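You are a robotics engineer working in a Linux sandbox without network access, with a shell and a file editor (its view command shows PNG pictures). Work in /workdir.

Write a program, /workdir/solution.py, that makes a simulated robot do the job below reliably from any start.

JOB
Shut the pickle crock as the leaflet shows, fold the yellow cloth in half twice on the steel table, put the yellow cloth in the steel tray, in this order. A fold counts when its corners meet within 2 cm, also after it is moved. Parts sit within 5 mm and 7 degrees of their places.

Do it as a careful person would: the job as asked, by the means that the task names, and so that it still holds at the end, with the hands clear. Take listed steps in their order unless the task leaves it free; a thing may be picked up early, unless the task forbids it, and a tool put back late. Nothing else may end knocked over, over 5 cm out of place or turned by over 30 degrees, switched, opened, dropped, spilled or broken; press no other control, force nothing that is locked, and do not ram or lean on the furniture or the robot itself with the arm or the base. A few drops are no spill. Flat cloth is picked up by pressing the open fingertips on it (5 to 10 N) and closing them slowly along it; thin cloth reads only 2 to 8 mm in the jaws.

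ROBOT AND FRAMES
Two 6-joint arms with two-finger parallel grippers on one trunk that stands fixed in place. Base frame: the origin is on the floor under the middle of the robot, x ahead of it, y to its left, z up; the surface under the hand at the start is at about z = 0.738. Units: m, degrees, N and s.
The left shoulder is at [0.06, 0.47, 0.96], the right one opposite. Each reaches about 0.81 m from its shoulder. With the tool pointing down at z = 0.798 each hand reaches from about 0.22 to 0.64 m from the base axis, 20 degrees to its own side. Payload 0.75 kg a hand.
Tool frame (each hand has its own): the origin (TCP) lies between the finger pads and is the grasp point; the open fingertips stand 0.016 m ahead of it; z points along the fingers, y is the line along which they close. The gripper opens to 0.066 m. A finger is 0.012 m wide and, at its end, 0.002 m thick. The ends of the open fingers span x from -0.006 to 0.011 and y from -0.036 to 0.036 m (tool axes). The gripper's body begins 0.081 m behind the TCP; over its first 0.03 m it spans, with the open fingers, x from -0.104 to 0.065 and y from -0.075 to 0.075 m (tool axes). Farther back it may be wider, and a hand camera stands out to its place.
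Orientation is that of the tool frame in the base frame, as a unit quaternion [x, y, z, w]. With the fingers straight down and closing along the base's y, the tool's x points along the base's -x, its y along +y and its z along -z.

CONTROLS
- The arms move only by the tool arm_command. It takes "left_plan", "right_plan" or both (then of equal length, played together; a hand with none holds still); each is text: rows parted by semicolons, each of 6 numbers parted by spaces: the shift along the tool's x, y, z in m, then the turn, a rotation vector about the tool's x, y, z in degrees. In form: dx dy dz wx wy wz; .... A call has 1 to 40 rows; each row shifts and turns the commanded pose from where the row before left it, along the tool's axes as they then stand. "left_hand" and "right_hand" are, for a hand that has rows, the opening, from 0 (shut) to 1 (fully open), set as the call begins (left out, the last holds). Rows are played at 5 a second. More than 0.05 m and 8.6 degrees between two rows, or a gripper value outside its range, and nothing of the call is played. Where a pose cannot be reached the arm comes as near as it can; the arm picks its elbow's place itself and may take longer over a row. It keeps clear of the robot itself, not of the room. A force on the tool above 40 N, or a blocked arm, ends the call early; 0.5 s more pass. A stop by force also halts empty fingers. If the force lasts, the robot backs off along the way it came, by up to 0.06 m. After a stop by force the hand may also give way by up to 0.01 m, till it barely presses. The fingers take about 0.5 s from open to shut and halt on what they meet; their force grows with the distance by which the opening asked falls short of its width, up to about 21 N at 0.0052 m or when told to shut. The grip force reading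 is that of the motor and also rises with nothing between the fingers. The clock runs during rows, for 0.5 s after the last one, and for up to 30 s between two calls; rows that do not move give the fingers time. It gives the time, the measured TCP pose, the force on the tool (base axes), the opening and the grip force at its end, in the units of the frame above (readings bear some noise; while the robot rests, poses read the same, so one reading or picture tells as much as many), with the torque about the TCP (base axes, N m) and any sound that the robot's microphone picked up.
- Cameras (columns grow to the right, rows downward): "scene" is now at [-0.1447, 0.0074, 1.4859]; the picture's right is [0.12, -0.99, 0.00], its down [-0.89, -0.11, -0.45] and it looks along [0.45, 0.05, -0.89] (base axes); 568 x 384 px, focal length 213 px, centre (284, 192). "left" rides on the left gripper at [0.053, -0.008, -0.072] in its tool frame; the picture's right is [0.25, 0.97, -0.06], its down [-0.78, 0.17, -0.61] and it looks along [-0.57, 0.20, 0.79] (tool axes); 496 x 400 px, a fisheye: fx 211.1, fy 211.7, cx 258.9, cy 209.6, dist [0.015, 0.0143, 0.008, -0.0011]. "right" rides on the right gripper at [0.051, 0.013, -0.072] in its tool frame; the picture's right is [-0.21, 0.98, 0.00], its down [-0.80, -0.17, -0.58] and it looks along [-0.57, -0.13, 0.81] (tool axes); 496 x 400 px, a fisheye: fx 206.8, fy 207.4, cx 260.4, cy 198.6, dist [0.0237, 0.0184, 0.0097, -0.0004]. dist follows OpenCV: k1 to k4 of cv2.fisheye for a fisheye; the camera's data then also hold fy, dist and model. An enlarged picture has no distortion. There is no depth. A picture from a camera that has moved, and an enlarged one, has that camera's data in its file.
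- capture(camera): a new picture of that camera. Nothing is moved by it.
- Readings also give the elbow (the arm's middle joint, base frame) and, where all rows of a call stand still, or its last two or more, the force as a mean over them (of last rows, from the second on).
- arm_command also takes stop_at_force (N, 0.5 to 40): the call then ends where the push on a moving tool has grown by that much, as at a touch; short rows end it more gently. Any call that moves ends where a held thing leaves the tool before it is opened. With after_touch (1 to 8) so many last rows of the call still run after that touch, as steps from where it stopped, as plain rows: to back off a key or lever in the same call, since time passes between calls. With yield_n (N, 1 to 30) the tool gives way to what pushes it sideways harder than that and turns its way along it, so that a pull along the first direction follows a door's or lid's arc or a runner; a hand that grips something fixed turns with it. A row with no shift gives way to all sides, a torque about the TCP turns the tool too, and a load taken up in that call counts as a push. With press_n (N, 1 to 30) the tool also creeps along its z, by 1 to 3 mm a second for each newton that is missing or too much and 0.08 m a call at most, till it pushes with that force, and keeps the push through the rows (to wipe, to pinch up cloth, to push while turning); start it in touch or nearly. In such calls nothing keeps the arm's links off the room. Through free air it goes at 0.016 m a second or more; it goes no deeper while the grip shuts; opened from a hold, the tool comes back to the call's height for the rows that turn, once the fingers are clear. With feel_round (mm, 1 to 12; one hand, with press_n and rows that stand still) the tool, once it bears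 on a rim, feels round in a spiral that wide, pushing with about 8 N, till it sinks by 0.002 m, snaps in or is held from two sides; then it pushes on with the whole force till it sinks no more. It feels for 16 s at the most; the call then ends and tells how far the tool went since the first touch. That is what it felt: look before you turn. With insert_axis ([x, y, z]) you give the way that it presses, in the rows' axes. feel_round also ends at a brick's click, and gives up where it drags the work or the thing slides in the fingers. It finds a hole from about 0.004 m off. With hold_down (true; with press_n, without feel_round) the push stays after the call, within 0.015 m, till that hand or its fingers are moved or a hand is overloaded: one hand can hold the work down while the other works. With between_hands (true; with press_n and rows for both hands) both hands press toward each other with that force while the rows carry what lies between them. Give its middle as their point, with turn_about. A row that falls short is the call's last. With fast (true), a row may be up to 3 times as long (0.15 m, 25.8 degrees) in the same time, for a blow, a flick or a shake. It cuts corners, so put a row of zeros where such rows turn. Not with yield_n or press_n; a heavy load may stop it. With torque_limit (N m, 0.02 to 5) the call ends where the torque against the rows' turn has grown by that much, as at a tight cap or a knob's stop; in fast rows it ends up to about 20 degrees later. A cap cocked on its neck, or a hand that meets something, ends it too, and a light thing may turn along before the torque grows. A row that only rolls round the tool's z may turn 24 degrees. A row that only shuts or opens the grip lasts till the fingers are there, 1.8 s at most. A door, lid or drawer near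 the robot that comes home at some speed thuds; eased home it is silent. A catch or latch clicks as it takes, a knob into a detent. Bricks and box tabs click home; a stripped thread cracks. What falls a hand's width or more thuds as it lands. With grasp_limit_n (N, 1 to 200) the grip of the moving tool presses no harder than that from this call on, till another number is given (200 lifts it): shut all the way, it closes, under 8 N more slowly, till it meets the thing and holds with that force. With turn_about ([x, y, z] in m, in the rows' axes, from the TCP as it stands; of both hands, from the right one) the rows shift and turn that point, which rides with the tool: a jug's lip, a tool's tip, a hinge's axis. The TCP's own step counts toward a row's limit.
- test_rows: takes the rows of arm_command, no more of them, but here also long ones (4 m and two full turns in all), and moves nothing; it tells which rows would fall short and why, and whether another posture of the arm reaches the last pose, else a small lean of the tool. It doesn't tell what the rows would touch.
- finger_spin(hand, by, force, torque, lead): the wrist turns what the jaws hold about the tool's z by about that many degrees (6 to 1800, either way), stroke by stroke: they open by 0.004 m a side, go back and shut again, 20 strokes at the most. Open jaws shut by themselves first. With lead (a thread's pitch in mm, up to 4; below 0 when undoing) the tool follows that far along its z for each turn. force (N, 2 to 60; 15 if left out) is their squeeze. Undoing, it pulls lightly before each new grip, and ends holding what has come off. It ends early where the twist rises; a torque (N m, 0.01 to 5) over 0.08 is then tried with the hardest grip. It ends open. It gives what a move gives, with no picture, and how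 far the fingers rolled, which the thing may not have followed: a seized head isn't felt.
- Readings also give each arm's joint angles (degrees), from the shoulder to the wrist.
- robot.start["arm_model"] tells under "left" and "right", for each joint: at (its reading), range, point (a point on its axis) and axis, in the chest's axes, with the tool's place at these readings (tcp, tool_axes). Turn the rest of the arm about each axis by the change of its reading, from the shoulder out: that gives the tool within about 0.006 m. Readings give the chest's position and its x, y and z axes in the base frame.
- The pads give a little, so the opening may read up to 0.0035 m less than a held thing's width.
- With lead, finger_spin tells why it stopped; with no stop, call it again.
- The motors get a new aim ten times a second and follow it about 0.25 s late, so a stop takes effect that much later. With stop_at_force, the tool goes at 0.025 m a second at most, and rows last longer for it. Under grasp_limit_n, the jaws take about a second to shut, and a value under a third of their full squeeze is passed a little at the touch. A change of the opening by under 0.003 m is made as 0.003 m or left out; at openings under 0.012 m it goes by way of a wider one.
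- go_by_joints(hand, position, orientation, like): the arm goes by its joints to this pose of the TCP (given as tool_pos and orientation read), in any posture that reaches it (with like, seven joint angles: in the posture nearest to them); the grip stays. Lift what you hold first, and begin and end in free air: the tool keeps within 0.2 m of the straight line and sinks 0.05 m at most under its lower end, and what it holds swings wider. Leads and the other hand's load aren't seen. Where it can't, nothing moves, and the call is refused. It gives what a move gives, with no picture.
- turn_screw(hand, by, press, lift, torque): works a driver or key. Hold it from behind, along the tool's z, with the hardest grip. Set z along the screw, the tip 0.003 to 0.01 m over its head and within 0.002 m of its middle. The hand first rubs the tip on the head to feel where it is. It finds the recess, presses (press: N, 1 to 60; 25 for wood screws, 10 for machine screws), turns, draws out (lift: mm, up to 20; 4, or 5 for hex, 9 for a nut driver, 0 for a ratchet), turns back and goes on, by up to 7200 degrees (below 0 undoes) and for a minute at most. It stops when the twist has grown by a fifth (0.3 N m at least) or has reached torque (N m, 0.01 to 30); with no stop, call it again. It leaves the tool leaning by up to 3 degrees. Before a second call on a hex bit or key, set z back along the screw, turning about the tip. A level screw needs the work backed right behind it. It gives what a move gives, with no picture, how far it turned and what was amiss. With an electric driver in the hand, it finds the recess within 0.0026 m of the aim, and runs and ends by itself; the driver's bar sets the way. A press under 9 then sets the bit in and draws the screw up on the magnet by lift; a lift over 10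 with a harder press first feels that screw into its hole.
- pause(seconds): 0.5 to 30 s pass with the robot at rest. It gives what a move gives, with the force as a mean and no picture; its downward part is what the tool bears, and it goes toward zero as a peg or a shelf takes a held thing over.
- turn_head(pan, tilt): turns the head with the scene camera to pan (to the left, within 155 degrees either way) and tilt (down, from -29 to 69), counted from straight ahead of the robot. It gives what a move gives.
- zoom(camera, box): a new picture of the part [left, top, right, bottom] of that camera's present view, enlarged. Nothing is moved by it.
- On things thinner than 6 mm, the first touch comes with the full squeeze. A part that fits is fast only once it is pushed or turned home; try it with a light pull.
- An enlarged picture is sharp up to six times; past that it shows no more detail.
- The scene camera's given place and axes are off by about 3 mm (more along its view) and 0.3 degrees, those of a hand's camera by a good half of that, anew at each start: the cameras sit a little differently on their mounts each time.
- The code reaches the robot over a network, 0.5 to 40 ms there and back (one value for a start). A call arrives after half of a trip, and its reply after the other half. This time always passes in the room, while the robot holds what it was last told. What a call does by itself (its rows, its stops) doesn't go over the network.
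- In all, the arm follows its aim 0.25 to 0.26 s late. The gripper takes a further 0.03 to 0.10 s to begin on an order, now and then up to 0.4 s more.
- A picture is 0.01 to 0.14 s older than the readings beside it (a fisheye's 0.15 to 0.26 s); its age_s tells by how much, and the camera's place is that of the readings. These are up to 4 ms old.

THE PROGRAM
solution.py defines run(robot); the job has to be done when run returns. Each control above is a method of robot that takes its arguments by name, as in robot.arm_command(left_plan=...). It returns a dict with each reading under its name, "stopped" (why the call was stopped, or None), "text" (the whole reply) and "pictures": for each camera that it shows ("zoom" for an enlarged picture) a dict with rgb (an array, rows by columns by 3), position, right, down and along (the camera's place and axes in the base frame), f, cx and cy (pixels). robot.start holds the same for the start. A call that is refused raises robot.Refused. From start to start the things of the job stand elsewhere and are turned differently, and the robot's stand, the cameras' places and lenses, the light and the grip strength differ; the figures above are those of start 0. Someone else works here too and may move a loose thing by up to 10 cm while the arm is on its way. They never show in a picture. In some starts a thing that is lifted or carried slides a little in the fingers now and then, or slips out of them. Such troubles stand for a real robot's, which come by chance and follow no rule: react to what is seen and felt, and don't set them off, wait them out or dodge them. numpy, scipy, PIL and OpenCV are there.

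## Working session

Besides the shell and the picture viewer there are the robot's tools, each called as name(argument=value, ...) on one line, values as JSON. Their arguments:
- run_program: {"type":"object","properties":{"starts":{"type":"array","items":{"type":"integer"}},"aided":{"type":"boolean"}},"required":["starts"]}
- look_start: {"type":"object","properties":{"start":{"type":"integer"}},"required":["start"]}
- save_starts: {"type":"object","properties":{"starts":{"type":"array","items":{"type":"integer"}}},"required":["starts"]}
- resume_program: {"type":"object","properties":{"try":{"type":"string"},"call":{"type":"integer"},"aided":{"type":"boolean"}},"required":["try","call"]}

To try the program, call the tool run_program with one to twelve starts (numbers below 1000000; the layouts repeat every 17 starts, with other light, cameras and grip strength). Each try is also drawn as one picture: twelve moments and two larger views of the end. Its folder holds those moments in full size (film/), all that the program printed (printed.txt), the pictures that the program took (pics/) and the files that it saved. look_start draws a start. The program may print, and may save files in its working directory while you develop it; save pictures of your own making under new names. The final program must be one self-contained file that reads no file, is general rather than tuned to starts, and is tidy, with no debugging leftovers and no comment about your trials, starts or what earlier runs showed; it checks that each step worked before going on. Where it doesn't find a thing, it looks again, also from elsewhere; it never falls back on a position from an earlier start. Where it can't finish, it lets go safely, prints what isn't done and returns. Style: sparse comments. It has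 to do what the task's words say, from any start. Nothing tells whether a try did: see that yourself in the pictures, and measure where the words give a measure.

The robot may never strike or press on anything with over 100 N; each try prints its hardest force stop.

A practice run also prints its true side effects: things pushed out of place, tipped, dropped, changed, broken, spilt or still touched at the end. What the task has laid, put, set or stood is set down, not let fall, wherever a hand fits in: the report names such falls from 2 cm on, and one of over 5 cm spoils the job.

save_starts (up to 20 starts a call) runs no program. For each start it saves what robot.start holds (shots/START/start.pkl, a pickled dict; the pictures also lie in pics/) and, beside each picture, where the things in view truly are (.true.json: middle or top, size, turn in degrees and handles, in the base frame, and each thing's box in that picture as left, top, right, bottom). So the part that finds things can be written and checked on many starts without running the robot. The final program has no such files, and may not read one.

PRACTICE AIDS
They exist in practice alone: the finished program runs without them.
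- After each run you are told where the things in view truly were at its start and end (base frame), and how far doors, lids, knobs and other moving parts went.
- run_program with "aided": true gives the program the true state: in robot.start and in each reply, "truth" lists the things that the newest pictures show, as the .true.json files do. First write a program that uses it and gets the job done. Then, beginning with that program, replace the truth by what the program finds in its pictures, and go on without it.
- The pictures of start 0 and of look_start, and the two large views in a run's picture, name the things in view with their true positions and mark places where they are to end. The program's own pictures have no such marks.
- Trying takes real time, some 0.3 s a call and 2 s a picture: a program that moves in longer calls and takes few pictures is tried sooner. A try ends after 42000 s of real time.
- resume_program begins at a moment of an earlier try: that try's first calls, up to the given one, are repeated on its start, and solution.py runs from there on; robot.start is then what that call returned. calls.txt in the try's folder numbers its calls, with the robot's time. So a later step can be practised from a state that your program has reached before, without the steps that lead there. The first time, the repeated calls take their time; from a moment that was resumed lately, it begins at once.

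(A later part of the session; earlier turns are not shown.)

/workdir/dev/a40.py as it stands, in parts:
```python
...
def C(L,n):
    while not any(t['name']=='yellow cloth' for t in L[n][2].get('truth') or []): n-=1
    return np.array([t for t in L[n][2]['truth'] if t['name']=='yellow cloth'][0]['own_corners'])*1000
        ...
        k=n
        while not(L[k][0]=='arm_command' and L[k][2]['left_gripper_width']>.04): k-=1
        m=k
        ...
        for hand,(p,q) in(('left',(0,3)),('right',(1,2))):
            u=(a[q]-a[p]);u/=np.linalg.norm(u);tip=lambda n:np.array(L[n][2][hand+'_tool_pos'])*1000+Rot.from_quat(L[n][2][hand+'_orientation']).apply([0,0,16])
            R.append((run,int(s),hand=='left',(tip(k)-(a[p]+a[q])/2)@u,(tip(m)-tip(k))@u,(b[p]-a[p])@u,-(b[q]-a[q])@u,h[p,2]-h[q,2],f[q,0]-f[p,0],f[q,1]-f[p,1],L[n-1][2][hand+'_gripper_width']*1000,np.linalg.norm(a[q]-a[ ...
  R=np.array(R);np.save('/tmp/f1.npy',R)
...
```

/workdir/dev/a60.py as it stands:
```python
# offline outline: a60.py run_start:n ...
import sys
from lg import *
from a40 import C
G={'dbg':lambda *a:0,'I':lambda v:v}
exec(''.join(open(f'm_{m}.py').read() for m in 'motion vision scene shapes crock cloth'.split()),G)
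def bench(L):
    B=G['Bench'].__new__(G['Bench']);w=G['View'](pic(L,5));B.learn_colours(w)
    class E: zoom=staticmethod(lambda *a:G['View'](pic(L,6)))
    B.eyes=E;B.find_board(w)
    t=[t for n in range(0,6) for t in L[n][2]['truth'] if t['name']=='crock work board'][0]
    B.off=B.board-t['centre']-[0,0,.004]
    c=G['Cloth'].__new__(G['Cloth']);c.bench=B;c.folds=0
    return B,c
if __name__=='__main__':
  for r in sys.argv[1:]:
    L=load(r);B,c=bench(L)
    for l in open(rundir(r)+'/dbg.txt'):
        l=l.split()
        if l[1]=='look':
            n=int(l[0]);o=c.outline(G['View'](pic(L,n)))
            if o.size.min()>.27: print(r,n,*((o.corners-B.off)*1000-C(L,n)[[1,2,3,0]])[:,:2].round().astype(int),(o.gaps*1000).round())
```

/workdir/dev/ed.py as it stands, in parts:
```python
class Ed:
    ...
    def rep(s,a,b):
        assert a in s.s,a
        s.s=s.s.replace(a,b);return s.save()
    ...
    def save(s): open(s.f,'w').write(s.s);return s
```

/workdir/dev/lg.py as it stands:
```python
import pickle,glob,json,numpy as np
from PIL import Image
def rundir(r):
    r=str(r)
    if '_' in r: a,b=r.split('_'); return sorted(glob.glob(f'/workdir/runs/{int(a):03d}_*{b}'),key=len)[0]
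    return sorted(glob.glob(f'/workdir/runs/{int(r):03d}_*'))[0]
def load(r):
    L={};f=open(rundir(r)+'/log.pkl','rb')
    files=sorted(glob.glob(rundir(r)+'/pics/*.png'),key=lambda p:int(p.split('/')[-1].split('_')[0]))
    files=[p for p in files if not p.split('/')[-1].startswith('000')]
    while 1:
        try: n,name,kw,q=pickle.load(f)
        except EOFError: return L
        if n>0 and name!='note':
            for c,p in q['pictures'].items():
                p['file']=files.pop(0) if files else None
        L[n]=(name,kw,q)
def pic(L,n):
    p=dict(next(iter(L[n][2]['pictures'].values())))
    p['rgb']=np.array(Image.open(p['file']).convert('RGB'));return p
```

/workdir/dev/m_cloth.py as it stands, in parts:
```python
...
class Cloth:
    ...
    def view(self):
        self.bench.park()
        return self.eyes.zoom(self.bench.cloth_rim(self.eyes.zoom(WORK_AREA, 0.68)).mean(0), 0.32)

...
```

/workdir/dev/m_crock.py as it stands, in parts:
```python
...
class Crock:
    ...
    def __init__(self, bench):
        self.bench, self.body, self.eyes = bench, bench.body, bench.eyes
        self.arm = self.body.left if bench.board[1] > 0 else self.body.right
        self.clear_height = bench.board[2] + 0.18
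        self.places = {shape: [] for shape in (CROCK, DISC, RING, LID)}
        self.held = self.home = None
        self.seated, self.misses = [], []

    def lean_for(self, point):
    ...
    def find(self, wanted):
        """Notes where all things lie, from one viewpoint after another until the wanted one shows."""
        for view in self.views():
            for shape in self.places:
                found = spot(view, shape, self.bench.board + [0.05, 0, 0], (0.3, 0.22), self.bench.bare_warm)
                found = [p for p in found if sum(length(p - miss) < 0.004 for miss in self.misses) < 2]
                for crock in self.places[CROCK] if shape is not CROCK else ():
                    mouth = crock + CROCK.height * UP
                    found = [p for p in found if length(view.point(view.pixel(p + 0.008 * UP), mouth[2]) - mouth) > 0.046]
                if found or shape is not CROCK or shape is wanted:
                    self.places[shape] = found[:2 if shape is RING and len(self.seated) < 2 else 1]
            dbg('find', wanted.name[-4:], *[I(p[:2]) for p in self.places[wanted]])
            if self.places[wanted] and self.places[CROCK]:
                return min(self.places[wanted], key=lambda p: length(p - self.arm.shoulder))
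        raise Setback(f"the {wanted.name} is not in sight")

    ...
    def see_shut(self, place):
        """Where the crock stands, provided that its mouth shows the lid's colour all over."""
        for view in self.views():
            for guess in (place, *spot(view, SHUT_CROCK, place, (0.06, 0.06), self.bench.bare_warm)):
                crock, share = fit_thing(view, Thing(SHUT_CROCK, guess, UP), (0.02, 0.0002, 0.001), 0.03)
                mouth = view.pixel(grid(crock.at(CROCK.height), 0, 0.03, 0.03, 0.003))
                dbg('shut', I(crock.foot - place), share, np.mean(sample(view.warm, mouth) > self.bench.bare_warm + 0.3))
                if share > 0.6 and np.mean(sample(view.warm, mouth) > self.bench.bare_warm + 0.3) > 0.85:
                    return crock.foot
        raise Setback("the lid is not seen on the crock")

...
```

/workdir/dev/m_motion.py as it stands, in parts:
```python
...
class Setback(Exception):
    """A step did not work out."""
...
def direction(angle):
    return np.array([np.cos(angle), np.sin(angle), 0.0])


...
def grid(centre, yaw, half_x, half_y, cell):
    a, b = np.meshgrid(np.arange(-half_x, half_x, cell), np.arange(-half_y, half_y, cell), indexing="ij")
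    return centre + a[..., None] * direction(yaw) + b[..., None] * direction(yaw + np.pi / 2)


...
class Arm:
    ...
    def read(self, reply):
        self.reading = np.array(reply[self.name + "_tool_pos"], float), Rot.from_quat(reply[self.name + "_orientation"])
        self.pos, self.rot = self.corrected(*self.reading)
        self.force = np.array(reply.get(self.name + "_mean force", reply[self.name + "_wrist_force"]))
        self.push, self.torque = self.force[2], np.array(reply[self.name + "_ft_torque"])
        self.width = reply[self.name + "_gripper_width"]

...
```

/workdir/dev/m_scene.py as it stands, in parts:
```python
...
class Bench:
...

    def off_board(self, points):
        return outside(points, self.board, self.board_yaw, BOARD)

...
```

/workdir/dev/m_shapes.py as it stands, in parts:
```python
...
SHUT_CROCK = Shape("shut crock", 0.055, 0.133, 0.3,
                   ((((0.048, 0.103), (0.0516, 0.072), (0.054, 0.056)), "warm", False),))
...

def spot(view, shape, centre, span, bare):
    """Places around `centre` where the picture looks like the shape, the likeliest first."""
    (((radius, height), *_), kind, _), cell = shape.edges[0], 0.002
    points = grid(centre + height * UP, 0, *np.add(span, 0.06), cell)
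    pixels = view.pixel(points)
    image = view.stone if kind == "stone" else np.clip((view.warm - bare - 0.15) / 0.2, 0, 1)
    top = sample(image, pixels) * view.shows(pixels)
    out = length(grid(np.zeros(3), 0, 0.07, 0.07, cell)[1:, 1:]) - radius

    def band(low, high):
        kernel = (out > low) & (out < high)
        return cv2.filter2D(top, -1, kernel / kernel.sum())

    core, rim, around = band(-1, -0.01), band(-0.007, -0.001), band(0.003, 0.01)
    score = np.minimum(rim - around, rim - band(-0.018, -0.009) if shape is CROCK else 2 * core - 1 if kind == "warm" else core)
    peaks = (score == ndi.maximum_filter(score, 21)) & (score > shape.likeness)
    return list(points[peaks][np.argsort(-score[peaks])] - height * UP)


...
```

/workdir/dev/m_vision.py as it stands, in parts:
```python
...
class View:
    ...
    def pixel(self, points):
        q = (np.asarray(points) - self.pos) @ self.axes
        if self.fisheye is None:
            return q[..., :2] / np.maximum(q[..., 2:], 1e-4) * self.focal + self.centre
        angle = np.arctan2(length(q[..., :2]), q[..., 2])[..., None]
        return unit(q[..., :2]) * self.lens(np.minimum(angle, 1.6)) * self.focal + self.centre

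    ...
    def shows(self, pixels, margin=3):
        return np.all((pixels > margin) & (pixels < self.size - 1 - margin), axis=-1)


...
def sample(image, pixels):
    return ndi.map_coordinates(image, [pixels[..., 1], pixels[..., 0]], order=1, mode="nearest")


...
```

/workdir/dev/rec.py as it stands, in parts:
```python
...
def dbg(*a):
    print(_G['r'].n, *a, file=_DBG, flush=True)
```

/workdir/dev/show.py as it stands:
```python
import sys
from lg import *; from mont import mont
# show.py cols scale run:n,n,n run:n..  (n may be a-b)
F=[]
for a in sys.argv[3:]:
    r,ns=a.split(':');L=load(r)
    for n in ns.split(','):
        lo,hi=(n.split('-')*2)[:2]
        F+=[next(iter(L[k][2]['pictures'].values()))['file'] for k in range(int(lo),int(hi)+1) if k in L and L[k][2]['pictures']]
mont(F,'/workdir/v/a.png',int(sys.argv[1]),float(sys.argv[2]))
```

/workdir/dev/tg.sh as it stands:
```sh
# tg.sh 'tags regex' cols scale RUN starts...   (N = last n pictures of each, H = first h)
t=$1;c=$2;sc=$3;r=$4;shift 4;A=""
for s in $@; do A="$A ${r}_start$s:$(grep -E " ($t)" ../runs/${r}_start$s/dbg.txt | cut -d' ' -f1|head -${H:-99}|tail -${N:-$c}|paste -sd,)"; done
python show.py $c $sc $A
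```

View /workdir/v/a.png

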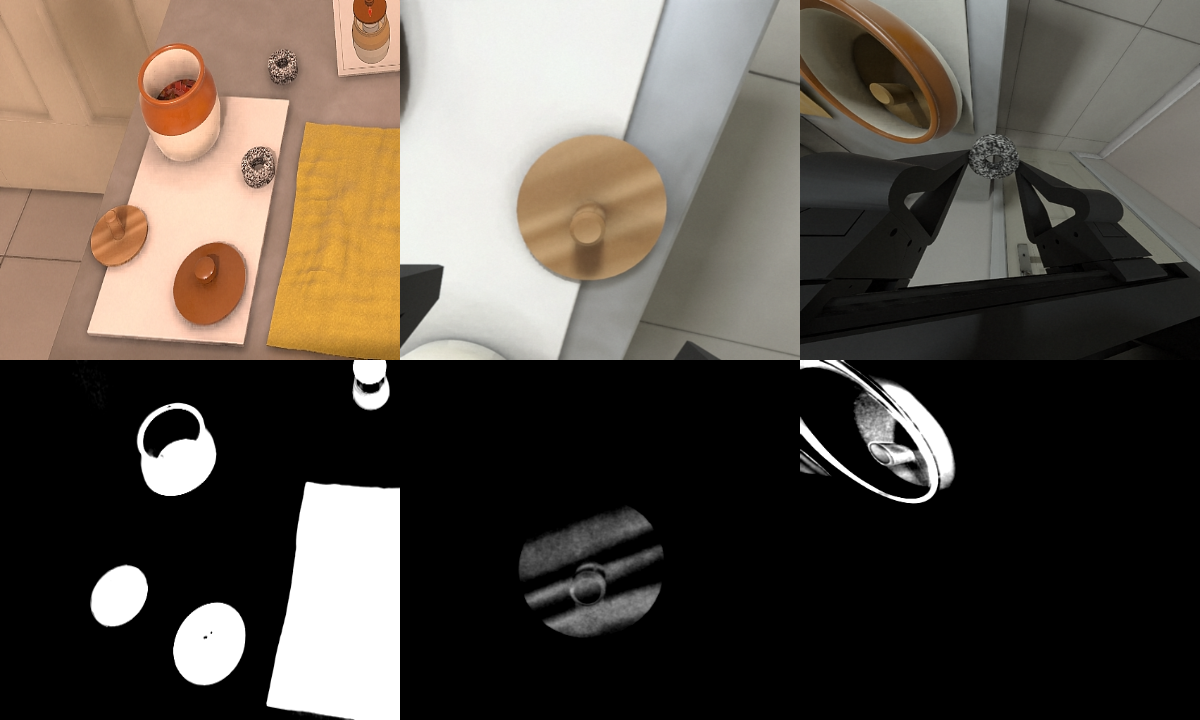

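```bash
cd /workdir/dev; python - <<'E'
from ed import Ed
e=Ed('m_scene.py')
e.rep('''    def off_board(self''','''    def warmth(self, view):
        """How much warmer than the bare board and table each pixel looks; every camera has a cast of its own."""
        pixels = view.pixel(grid(self.board + 0.1 * direction(self.board_yaw), self.board_yaw, 0.28, 0.125, 0.005))
        bare = sample(view.warm, pixels)[view.shows(pixels) & (sample(view.dark, pixels) < 0.5)]
        return view.warm - (np.percentile(bare, 25) if bare.size else 0)

    def off_board(self''')
e=Ed('m_shapes.py')
e.rep("def spot(view, shape, centre, span, bare):","def spot(view, shape, centre, span, warmth):").rep("(view.warm - bare - 0.15)","(warmth - 0.15)")
e=Ed('m_crock.py')
e.rep("sample(view.warm, mouth) > self.bench.bare_warm + 0.3","sample(warmth, mouth) > 0.3")
e.rep('''            for guess in (place, *spot(view, SHUT_CROCK, place, (0.06, 0.06), self.bench.bare_warm)):''','''            warmth = self.bench.warmth(view)
            for guess in (place, *spot(view, SHUT_CROCK, place, (0.06, 0.06), warmth)):''')
e.rep("self.bench.bare_warm","self.bench.warmth(view)")
e.rep('''        raise Setback(f"the {wanted.name} is not in sight")''','''        self.misses = []
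        raise Setback(f"the {wanted.name} is not in sight")''')
E
cat > a62.py <<'E'
from a60 import *
from multiprocessing import Pool
def f(r):
    L=load(r);B,c=bench(L);o=[]
    S={'disc':G['DISC'],'lid':G['LID'],'rock':G['CROCK']}
    for l in open(rundir(r)+'/dbg.txt'):
        l=l.split()
        if l[1] in('measure','find') and l[2] in S or l[1]=='SETBACK' and 'where' in l:
            n=int(l[0]);v=G['View'](pic(L,n));w=B.warmth(v);o.append(l[1][0]+l[2][0]+'%.0f'%(100*(v.warm-w)[0,0]))
    return r[-2:],'%.2f'%B.bare_warm,*o[:12]
R=[d.split('/')[-1] for d in sorted(glob.glob('../runs/088_*'))]
for x in Pool(6).map(f,R): print(*x)
E
python a62.py; H=3 sh tg.sh 'state' 3 .6 088 55 67; cp ../v/a.png ../v/b.png;  H=1 sh tg.sh 'hang' 2 .9 088 55 67; python - <<'E'
from PIL import Image
a,b=Image.open('/workdir/v/a.png'),Image.open('/workdir/v/b.png');c=Image.new('RGB',(max(a.width,b.width),a.height+b.height));c.paste(b);c.paste(a,(0,b.height));c.save('/workdir/v/a.png')
E
python a40.py 88 88
```

```text
43 0.08 fd6 md6 md6 mr6 mr9 mr8 fr5 mr8 fl5 ml4 ml5 mr7
51 0.11 fd10 md9 md9 mr9 mr10 fr10 mr9 fl10 ml8 ml9 mr9
54 0.02 fd3 md6 md6 mr6 mr6 mr5 fl3 ml5 ml6 mr5
55 0.13 fd12 md9 md9 mr9 mr9 fr11 mr9 fl11 ml9 ml9 mr9
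64 -0.06 fd-6 md-5 md-5 mr-7 mr-6 mr-5 fl-6 ml-6 ml-5 mr-9
65 0.32 fd30 St2 fd30 St2 fd30 fd1 fd1 fd0 fd1 fd1 fd1 fd30
66 -0.09 fd-9 md-7 md-8 fd-9 md-8 md-8 mr-9 mr-8 mr-8 fl-9 ml-8 ml-8
67 0.02 fd1 md3 md3 mr4 mr5 mr4 fr2 mr3 fl1 ml3 ml3 mr3
73 -0.00 fd-0 md2 md2 mr2 St3 fr-0 mr3 mr3 fl-0 ml2 ml2 mr2
74 0.14 fd14 md2 md3 mr3 mr4 fr14 mr3 fl14 ml2 ml3 mr2
75 0.17 fd16 md9 md11 mr9 mr8 mr8 fl16 ml8 ml9 mr8
76 0.14 fd10 md0 md0 mr0 mr1 fr7 mr0 fl7 ml2 ml3 mr0
88 s43   -1    0   19   16   -1   13    4  1.9  |    0   -0   20   19    1    3    1  1.9
88 s51    2   -2   18   18    1    4    2  1.8  |   -1   -0   17   21    1    2    0  1.8
88 s54    3    1   24   13    0    2    2  1.8  |   -2   -0   15   23    0    5   -2  2.0
88 s55   -1    1   19   11   -1    2   -6  2.0  |    0   -0   19   42  -20   29   -6  2.0
88 s64    2    1   19   15   -1    8    5  1.8  |   -1    0   19   21    4    4    2  1.8
88 s66    1    1   21   15   -2    9    2  1.8  |    0    2   22   18    2    3    2  2.1
88 s67    1    1   25   23   -2   18  -27  2.0  |    2    1   19   17    3    3    6  2.1
88 s73    3   -1   19   15   -1   11    4  1.9  |   -0    1   23   17    4    6    2  1.9
88 s74   -0    0   20   15   -2   11    8  2.0  |   -6   -1   18   26   20  -12    6  2.2
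88 s75    2    0   18   17   -1    5    2  1.9  |   -4    0   13   25    1    3    0  1.9
88 s76    3   -1   21   15    0    4    2  1.9  |    3   -1   21   16    2    3    0  1.9
```

View /workdir/v/a.png

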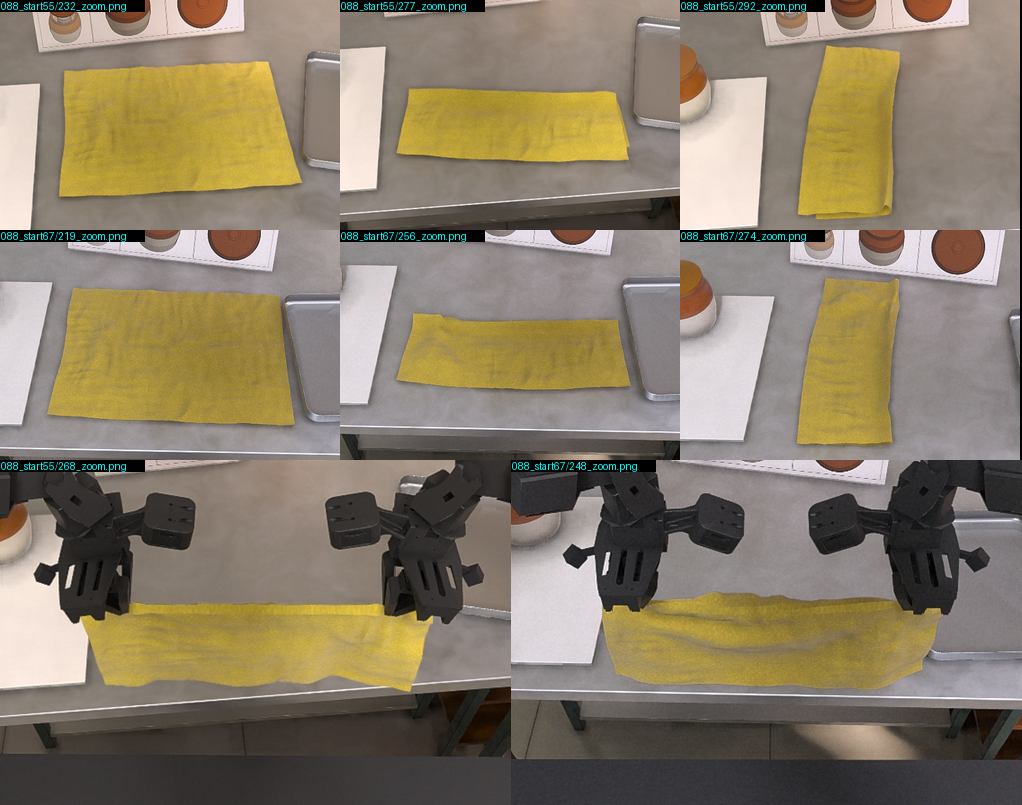

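```bash
cd /workdir/dev; cat > a63.py <<'E'
from a40 import *
for a in sys.argv[1:]:
    r,hand=a.split(':');L=load(r);D=[l.split() for l in open(rundir(r)+'/dbg.txt')]
    i=[i for i,l in enumerate(D) if l[1]=='hang'][0];n=int(D[i][0]);pr=[l for l in D[:i] if l[1]=='press'][-1];k=int(pr[0])
    p,q=(0,3) if hand=='left' else (1,2);c0=C(L,k);R=Rot.from_quat(L[k][2][hand+'_orientation'])
    j=k
    while L[j][0]=='arm_command': j-=1
    print(a,*pr[1:],'z-axis',R.apply([0,0,1])*100,'moved in press',(c0-C(L,j))[[p,q],:2].ravel())
    t0=np.array(L[k][2][hand+'_tool_pos'])
    for m in list(range(k+2,k+11,1))+[n,n+1,n+2]:
        o=L[m][2];c=C(L,m)-c0
        print('  w%4.1f'%(o[hand+'_gripper_width']*1000),*[str(np.round(v).astype(int).tolist()).replace(' ','') for v in((np.array(o[hand+'_tool_pos'])-t0)*1000,o[hand+'_wrist_force'],c[p],c[q])],'%.2f'%o[hand+'_ft_torque'][1])
E
python a63.py 088_start55:right 079_start54:right 088_start54:right 088_start67:left
```

```text
088_start55:right press 18 z-3 r-0 z-2 r0 z-axis [  1.4  25.  -96.8] moved in press [ 2.  0.  0. -1.]
  w36.0 [0,0,0] [-4,-1,11] [3,0,0] [-5,-2,0] -0.04
  w30.4 [0,0,0] [-4,-2,11] [6,0,0] [-8,-2,0] -0.05
  w23.1 [0,0,0] [-3,-2,13] [9,0,0] [-11,-4,0] -0.04
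  w18.2 [0,0,0] [0,0,10] [11,1,0] [-15,-4,0] 0.01
  w12.2 [0,0,0] [0,-1,12] [15,1,0] [-19,-5,0] 0.02
  w 5.9 [0,0,0] [0,-1,11] [14,1,0] [-24,-7,0] 0.01
  w 2.0 [0,0,0] [-1,-2,13] [17,0,0] [-41,-9,0] 0.00
  w 2.0 [-6,5,3] [-3,-2,0] [14,3,0] [-43,-8,0] -0.04
  w 2.0 [-10,9,2] [8,4,-3] [10,6,0] [-46,-6,0] -0.05Traceback (most recent call last):
  File "/workdir/dev/a63.py", line 12, in <module>
    print('  w%4.1f'%(o[hand+'_gripper_width']*1000),*[str(np.round(v).astype(int).tolist()).replace(' ','') for v in((np.array(o[hand+'_tool_pos'])-t0)*1000,o[hand+'_wrist_force'],c[p],c[q])],'%.2f'%o[hand+'_ft_torque'][1])
                      ~^^^^^^^^^^^^^^^^^^^^^^^
KeyError: 'right_gripper_width'
```

```bash
cd /workdir/dev; sed -i 's/list(range(k+2,k+11,1))+\[n,n+1,n+2\]/[k+4]+list(range(k+6,k+11))+[n-1,n+1,n+2]/' a63.py; python a63.py 088_start55:right 079_start54:right 088_start54:right 088_start74:right 088_start67:left 088_start76:left | tr '\n' ' ' | sed 's/ 0[78][89]_/\n&/g'
```

```text
088_start55:right press 18 z-3 r-0 z-2 r0 z-axis [  1.4  25.  -96.8] moved in press [ 2.  0.  0. -1.]   w23.1 [0,0,0] [-3,-2,13] [9,0,0] [-11,-4,0] -0.04   w12.2 [0,0,0] [0,-1,12] [15,1,0] [-19,-5,0] 0.02   w 5.9 [0,0,0] [0,-1,11] [14,1,0] [-24,-7,0] 0.01   w 2.0 [0,0,0] [-1,-2,13] [17,0,0] [-41,-9,0] 0.00   w 2.0 [-6,5,3] [-3,-2,0] [14,3,0] [-43,-8,0] -0.04   w 2.0 [-10,9,2] [8,4,-3] [10,6,0] [-46,-6,0] -0.05   w 2.0 [-261,-4,182] [2,4,-1] [-134,7,44] [-403,-23,68] 0.05   w 2.0 [-159,-4,118] [-4,-2,0] [-55,5,-4] [-297,-18,2] -0.04   w 2.0 [-49,3,11] [-5,-3,1] [-38,12,-2] [-305,-19,0] -0.05
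 079_start54:right press 9 z-4 r0 z-3 r-1 z-axis [ -2.3  27.5 -96.1] moved in press [-1.  0. -2. -1.]   w23.9 [-1,1,0] [3,2,12] [7,0,-1] [-11,-4,0] 0.11   w11.9 [0,1,0] [-1,-1,13] [16,1,0] [-20,-6,0] -0.08   w 5.0 [-1,1,0] [1,0,11] [19,-1,0] [-30,-10,0] 0.08   w 2.0 [-1,1,0] [0,-1,13] [18,0,0] [-42,-12,0] 0.03   w 2.0 [-4,3,5] [-4,-3,0] [18,0,0] [-41,-9,0] -0.02   w 2.0 [-6,5,5] [4,3,-1] [18,2,0] [-42,-6,0] -0.06   w 2.0 [-241,-1,182] [3,4,0] [-103,30,43] [-385,-21,65] 0.06   w 2.0 [-140,-1,115] [-4,-3,1] [-37,19,-3] [-291,-20,0] -0.03   w 2.0 [-33,3,10] [-6,-3,1] [-24,20,-2] [-291,-21,0] 0.07
 088_start54:right press 12 z-4 r0 z-3 r-1 z-axis [ -1.9  23.4 -97.2] moved in press [ 0.  0.  0. -1.]   w24.3 [-1,1,0] [-4,-3,10] [10,1,0] [-12,-5,0] -0.15   w12.2 [0,1,0] [4,2,13] [15,3,0] [-20,-6,0] 0.03   w 5.0 [-1,1,0] [0,0,10] [15,3,0] [-22,-7,0] 0.06   w 2.0 [-1,1,0] [1,1,11] [15,3,0] [-22,-7,0] 0.09   w 2.0 [-3,1,5] [-4,-3,-1] [14,3,0] [-23,-5,0] -0.06   w 2.0 [-5,0,4] [4,2,-2] [13,3,0] [-25,-4,0] -0.05   w 2.0 [-241,-2,181] [3,4,-1] [-113,18,43] [-403,-13,46] 0.07   w 2.0 [-140,-2,117] [-4,-3,-1] [-42,12,-1] [-334,-19,0] -0.04   w 2.0 [-33,2,9] [-6,-5,1] [-23,16,1] [-315,-16,0] -0.04
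 088_start74:right press 13 z-1 r0 z-4 r2 z-axis [ -0.6   3.5 -99.9] moved in press [3. 0. 0. 1.]   w23.8 [1,0,0] [3,1,13] [10,1,1] [-10,-5,0] 0.00   w11.8 [0,0,0] [-1,-1,13] [14,2,2] [-18,-10,0] -0.05   w 6.4 [-1,0,0] [0,0,13] [15,2,1] [-21,-11,0] -0.04   w 2.2 [-1,0,0] [-2,-2,11] [15,2,0] [-25,-12,0] -0.07   w 2.2 [-3,0,6] [1,0,-1] [14,2,2] [-30,-14,0] 0.04   w 2.2 [-5,0,10] [8,4,-3] [13,2,2] [-30,-14,0] -0.03   w 2.2 [-260,1,184] [4,3,0] [-158,6,71] [-400,-20,56] 0.07   w 2.2 [-157,1,118] [-3,-2,0] [-63,5,10] [-354,-20,2] -0.05   w 2.2 [-47,1,13] [-5,-3,2] [-24,5,1] [-330,-18,0] -0.04
 088_start67:left press 11 z-3 r1 z-3 r0 z-axis [ -6.5  -9.6 -99.3] moved in press [ 2. -1. -1. -1.]   w23.5 [0,1,0] [2,0,11] [12,3,0] [-6,1,0] 0.07   w11.3 [1,1,0] [2,-2,12] [18,2,0] [-12,1,0] 0.03   w 6.0 [1,1,0] [3,-1,12] [21,3,0] [-19,3,0] 0.04   w 2.1 [1,1,0] [5,-3,12] [23,4,0] [-22,1,0] -0.01   w 2.0 [2,0,12] [-4,3,0] [25,4,0] [-26,2,0] -0.05   w 2.0 [1,1,19] [0,0,-2] [26,4,0] [-26,2,0] 0.03   w 2.0 [-210,1,178] [3,-4,0] [-56,-9,46] [-322,-27,47] 0.04   w 2.0 [-107,2,115] [-4,3,-1] [-10,-5,0] [-262,-19,-1] -0.01   w 2.0 [5,-1,12] [-8,5,2] [26,-3,0] [-247,-19,-1] -0.05
 088_start76:left press 7 z1 r1 z-4 r-0 z-axis [ -2.8  -2.  -99.9] moved in press [1. 0. 0. 0.]   w22.0 [0,0,0] [0,-1,8] [9,-1,0] [-10,2,0] 0.04   w12.2 [0,0,0] [3,-2,10] [18,1,0] [-17,2,0] 0.08   w 4.9 [-1,1,0] [2,-2,4] [19,1,0] [-15,1,0] 0.04   w 2.3 [-1,1,0] [6,-4,7] [20,1,0] [-15,2,0] -0.02   w 1.9 [-4,3,8] [-2,2,0] [18,0,0] [-15,-1,0] -0.04   w 1.9 [-5,4,14] [6,-3,-2] [17,-1,0] [-16,-4,0] -0.07   w 1.9 [-219,-3,181] [3,-4,0] [-66,-9,46] [-357,-3,46] -0.01   w 1.9 [-115,0,120] [-4,4,0] [-6,-4,0] [-293,1,0] -0.03   w 1.9 [-8,-4,11] [-2,1,1] [14,-4,1] [-276,1,0] 0.07 
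```

```bash
cd /workdir/dev; sed -i 's/np.linalg.norm(a\[q\]-a\[p\])))$/np.linalg.norm(a[q]-a[p]),*tip(k)[:2],*a[q][:2],*f[q][:2]))/' a40.py; python a40.py 49 88 >/dev/null; python - <<'E'
import numpy as np
R=np.load('/tmp/f1.npy');R=R[~np.isin(R[:,1]%17,[1,2])]
for left in(1,0):
    r=R[R[:,2]==left];d=np.hypot(r[:,12]-60,abs(r[:,13]-(470 if left else -470)));print('left' if left else 'right',len(r))
    for lo,hi in((0,470),(470,540),(540,700)):
        k=(d>lo)&(d<=hi);g=k&(abs(r[:,7])<7)
        print(' dist',lo,'good',g.sum(),np.percentile(r[g,3],[0,10,50,90,100]).round() if g.any() else '','bad',[(int(a[0]),int(a[1]),round(a[3]),round(a[7]),round(a[8])) for a in r[k&~g]])
    print(' tucks',[(int(a[0]),int(a[1]),int(a[1])%17,round(a[8]),round(a[9])) for a in r if abs(a[7])<7 and np.hypot(a[8],a[9])>15])
E
```

```text
left 117
 dist 0 good 12 [-6. -5. -1.  1.  1.] bad [(54, 10, -5, 15, 1), (59, 10, -5, 20, -7)]
 dist 470 good 33 [-5. -3. -0.  3.  3.] bad [(49, 0, -3, 16, -9), (49, 11, -6, 22, -6), (50, 11, -5, 18, -7), (51, 12, -4, 14, -2), (53, 12, -4, 29, 7), (54, 3, 2, 11, -3), (59, 11, -4, 27, -16), (60, 11, -5, 17, 1)]
 dist 540 good 57 [-6. -5. -1.  2.  4.] bad [(54, 8, -4, 18, -13), (55, 7, -3, 20, -16), (59, 7, -4, 15, -9), (61, 23, -5, 7, 4), (61, 26, -6, 20, -11)]
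 tucks [(55, 6, 6, 18, -3), (88, 67, 16, 18, -27)]
right 117
 dist 0 good 32 [-5. -3. -0.  1.  3.] bad []
 dist 470 good 43 [-4. -3.  0.  3.  4.] bad []
 dist 540 good 39 [-5. -4. -1.  3.  5.] bad [(79, 54, 0, -20, 28), (88, 55, 0, -20, 29), (88, 74, -6, 20, -12)]
 tucks []
```

```bash
cd /workdir/dev; cat > a64.py <<'E'
from a40 import *
J=lambda v:str(np.round(v).astype(int).tolist()).replace(' ','')
for s in sys.argv[2:]:
    r=sys.argv[1]+'_start'+s;L=load(r);D=[l.split() for l in open(rundir(r)+'/dbg.txt')]
    i=[i for i,l in enumerate(D) if l[1]=='FOLD2'][0];print('==',s,end=' ')
    for l in D[i:]:
        if l[1] in('FOLD2','slid','pinch','lag','TRAY'):
            c=C(L,int(l[0]));print(l[1],*[J((c[k]-c[0])[:2]) for k in(3,1,2)],*(l[-4:] if l[1]=='slid' else l[2:] if l[1]=='lag' else l[2:3] if l[1]=='pinch' else ''),end=' | ')
    print()
E
python a64.py 088 51 55 54 64 66 73 75 76 43; N=2 sh tg.sh 'grasp|out' 4 .55 088 51 55 75 66
```

```text
== 51 FOLD2 [1,-3] [12,5] [6,5] | slid [0,-2] [13,1] [7,3] 16 [-4 10] 0 | pinch [1,-2] [13,0] [4,-2] [4.6] | lag [-2,11] [14,-1] [10,-14] [ -2 5 -10] | TRAY [-2,7] [13,-1] [10,-14] | 
== 55 FOLD2 [-6,-1] [14,2] [4,-25] | slid [-6,0] [14,0] [-1,-26] 30 [-6 14] 0 | pinch [-6,0] [12,-2] [-4,-27] [4.6] | lag [-7,7] [10,-6] [-4,-35] [-1 5 -7] | TRAY [-7,7] [11,-6] [-3,-34] | 
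== 54 FOLD2 [2,-2] [9,6] [0,2] | slid [1,-2] [8,6] [0,1] 12 [-5 6] 1 | pinch [1,-2] [9,5] [-5,0] [4.1] | lag [1,-1] [11,2] [1,-7] [-3 5 -6] | TRAY [1,0] [10,3] [1,-6] | 
== 64 FOLD2 [2,-5] [9,12] [4,4] | slid [2,-6] [12,9] [5,2] 21 [-3 10] 1 | pinch [1,-5] [8,8] [2,1] [6.2] | lag [2,0] [10,5] [5,2] [4 4 3] | TRAY [2,0] [10,5] [4,0] | 
== 66 FOLD2 [-1,-4] [9,0] [-1,-1] | slid [0,-5] [9,0] [-1,-2] 13 [-5 8] 0 | pinch [0,-5] [9,-2] [-7,-6] [4.5] | lag [2,-3] [10,-1] [1,-10] [1 4 1] | TRAY [2,-3] [10,-1] [2,-10] | 
== 73 FOLD2 [2,-8] [14,-1] [-1,-5] | slid [2,-8] [14,-1] [-1,-5] 17 [-14 178] 1 | pinch [3,-7] [11,1] [4,-9] [6.5] | lag [3,0] [11,2] [2,-7] [-1 7 -3] | TRAY [2,0] [12,2] [3,-5] | 
== 75 FOLD2 [0,-5] [14,-5] [5,0] | slid [3,-4] [15,3] [5,3] 19 [-9 18] 1 | pinch [2,-3] [14,3] [5,3] [4.3] | lag [0,0] [14,1] [9,2] [-2 7 -8] | TRAY [0,-1] [14,1] [9,2] | 
== 76 FOLD2 [2,-2] [4,3] [-2,-6] | slid [2,-2] [4,2] [-3,-6] 11 [-9 14] 1 | pinch [2,-3] [1,0] [-9,-9] [7.2] | lag [0,-1] [0,-1] [-6,-14] [ 0 4 -2] | TRAY [0,0] [0,0] [-6,-13] | 
== 43 FOLD2 [2,-5] [6,8] [-1,2] | slid [1,-5] [8,7] [0,2] 15 [-6 10] 1 | pinch [1,-5] [9,6] [-3,-2] [5.1] | lag [1,-2] [11,1] [5,-8] [3 4 3] | TRAY [1,-2] [10,1] [5,-8] | 
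```

View /workdir/v/a.png

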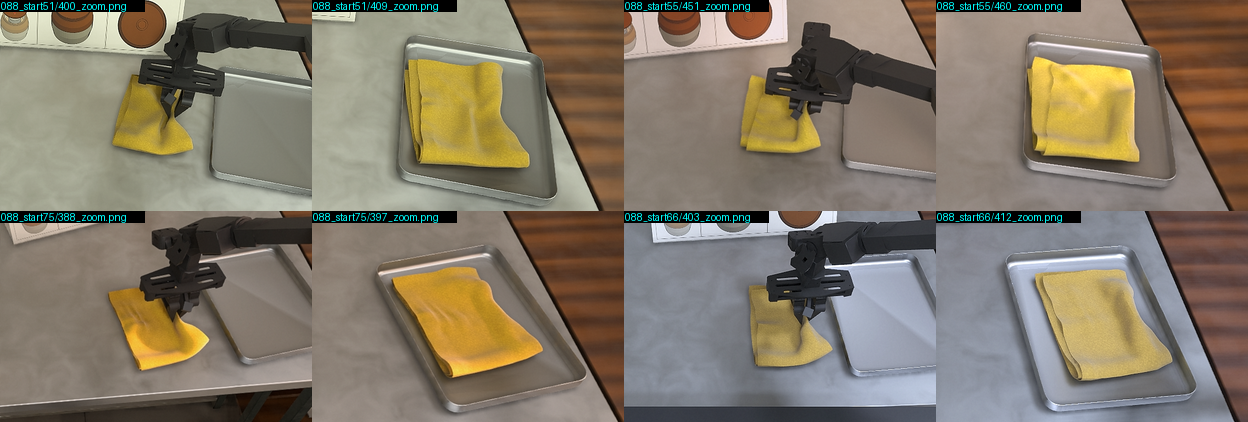

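```bash
cd /workdir/dev
sed -n '/def pinch/,/def let_go/p;/def fold_first/,/def turn_strip/p' old/m_cloth_059.py; python - <<'E'
import numpy as np
R=np.load('/tmp/f1.npy');R=R[(abs(R[:,3])<12)]
for left in(1,0):
  for lo,hi in((49,55),(56,70),(71,78),(79,84),(85,99)):
    r=R[(R[:,2]==left)&(R[:,0]>=lo)&(R[:,0]<=hi)];print(left,lo,len(r),'off,drift,near,far,hang,dx,dy',np.median(r[:,3:10],0).round(1),'far',np.sort(r[:,6])[-4:].round())
E
```

```text
    def pinch(self, goals, opening, force, edges=None, shift=0.0, step=0.0):
        """Gathers a pleat and lifts it clear of the table."""
        self.press(goals, opening, force, edges)
        self.holding = list(goals)
        if edges:
            dbg('gap', *[I((tips_of(arm) - edges[arm][0][0] - self.edge_miss(self.eyes.zoom(tips_of(arm), 0.05, arm), arm, *edges[arm][0])) @ edges[arm][0][1] + arm.width / 2) for arm in goals])
        out, pressed = edges[self.body.right][0][1] if edges else UP, {arm: (tips_of(arm), *arm.aim) for arm in goals}
        for width in np.linspace(opening, 0, int(opening / 0.005))[1:]:
            roll = Rot.from_rotvec(min(step / max(width, 0.001) - step / opening, 0.2) * np.cross(UP, out))
            self.body.send({arm: [(tip + roll.apply(pos - tip) - shift * (1 - width / opening) * out, roll * rot)]
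                            for arm, (tip, pos, rot) in pressed.items()},
                           still=True, **{arm.name + "_hand": width / FULL_OPENING for arm in goals})
        for _ in range(2):
            self.body.send({arm: [(arm.reading[0] + up * UP, arm.aim[1]) for up in (0, 0.006, 0.012, 0.015, 0.015)] for arm in goals},
                           still=True)
        dbg('pinch', np.array([arm.width for arm in goals]) * 1000, I([arm.pos[2] - goals[arm][0][2] for arm in goals]))
        if min(arm.width for arm in goals) < LEAST_PLEAT:
            raise Setback("the fingers have missed the cloth")

    def let_go(self, arms, opening):
    def fold_first(self, flat):
        """Lifts the cloth by its middle line, so that the halves hang together."""
        tips = {arm: flat.side(arm).mean(0) - 0.05 * arm.side * flat.aside + 0.001 * flat.ahead for arm in self.arms}
        goals = {arm: by_tips(tip, least_lean(arm, [tip, tip + 0.1 * UP], flat.yaw - arm.side * np.pi / 2))
                 for arm, tip in tips.items()}
        self.pinch(goals, 0.042, 11)
        self.hang_and_lay(goals, flat.yaw, FLAT[0] / 2 - 0.014)
        self.folds = 1

    def turn_strip(self, strip, near):
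1 49 56 off,drift,near,far,hang,dx,dy [-2.4  0.9 17.  18.  -1.   6.   3. ] far [25. 27. 29. 34.]
1 56 32 off,drift,near,far,hang,dx,dy [-1.9  0.8 17.1 17.7  0.   4.   2. ] far [21. 21. 22. 22.]
1 71 11 off,drift,near,far,hang,dx,dy [-0.5  0.6 17.  17.1 -1.   8.   3. ] far [19. 19. 20. 21.]
1 79 16 off,drift,near,far,hang,dx,dy [ 1.   0.3 19.  15.  -1.   5.   2.5] far [17. 18. 19. 19.]
1 85 27 off,drift,near,far,hang,dx,dy [ 2.   0.2 20.  15.  -1.   9.   2. ] far [19. 22. 23. 24.]
0 49 56 off,drift,near,far,hang,dx,dy [-0.3 -0.2 19.  19.9  1.   4.   0. ] far [24. 24. 24. 25.]
0 56 32 off,drift,near,far,hang,dx,dy [-0.4  0.3 19.9 20.   1.   4.   0. ] far [23. 23. 24. 25.]
0 71 11 off,drift,near,far,hang,dx,dy [ 0.3 -0.4 20.  18.1  2.   3.   1. ] far [19. 20. 21. 22.]
0 79 15 off,drift,near,far,hang,dx,dy [-0.4 -0.2 18.2 19.1  1.   3.   0. ] far [22. 22. 22. 45.]
0 85 18 off,drift,near,far,hang,dx,dy [ 0.3  0.1 18.9 18.   1.5  3.   1.5] far [23. 25. 26. 42.]
```

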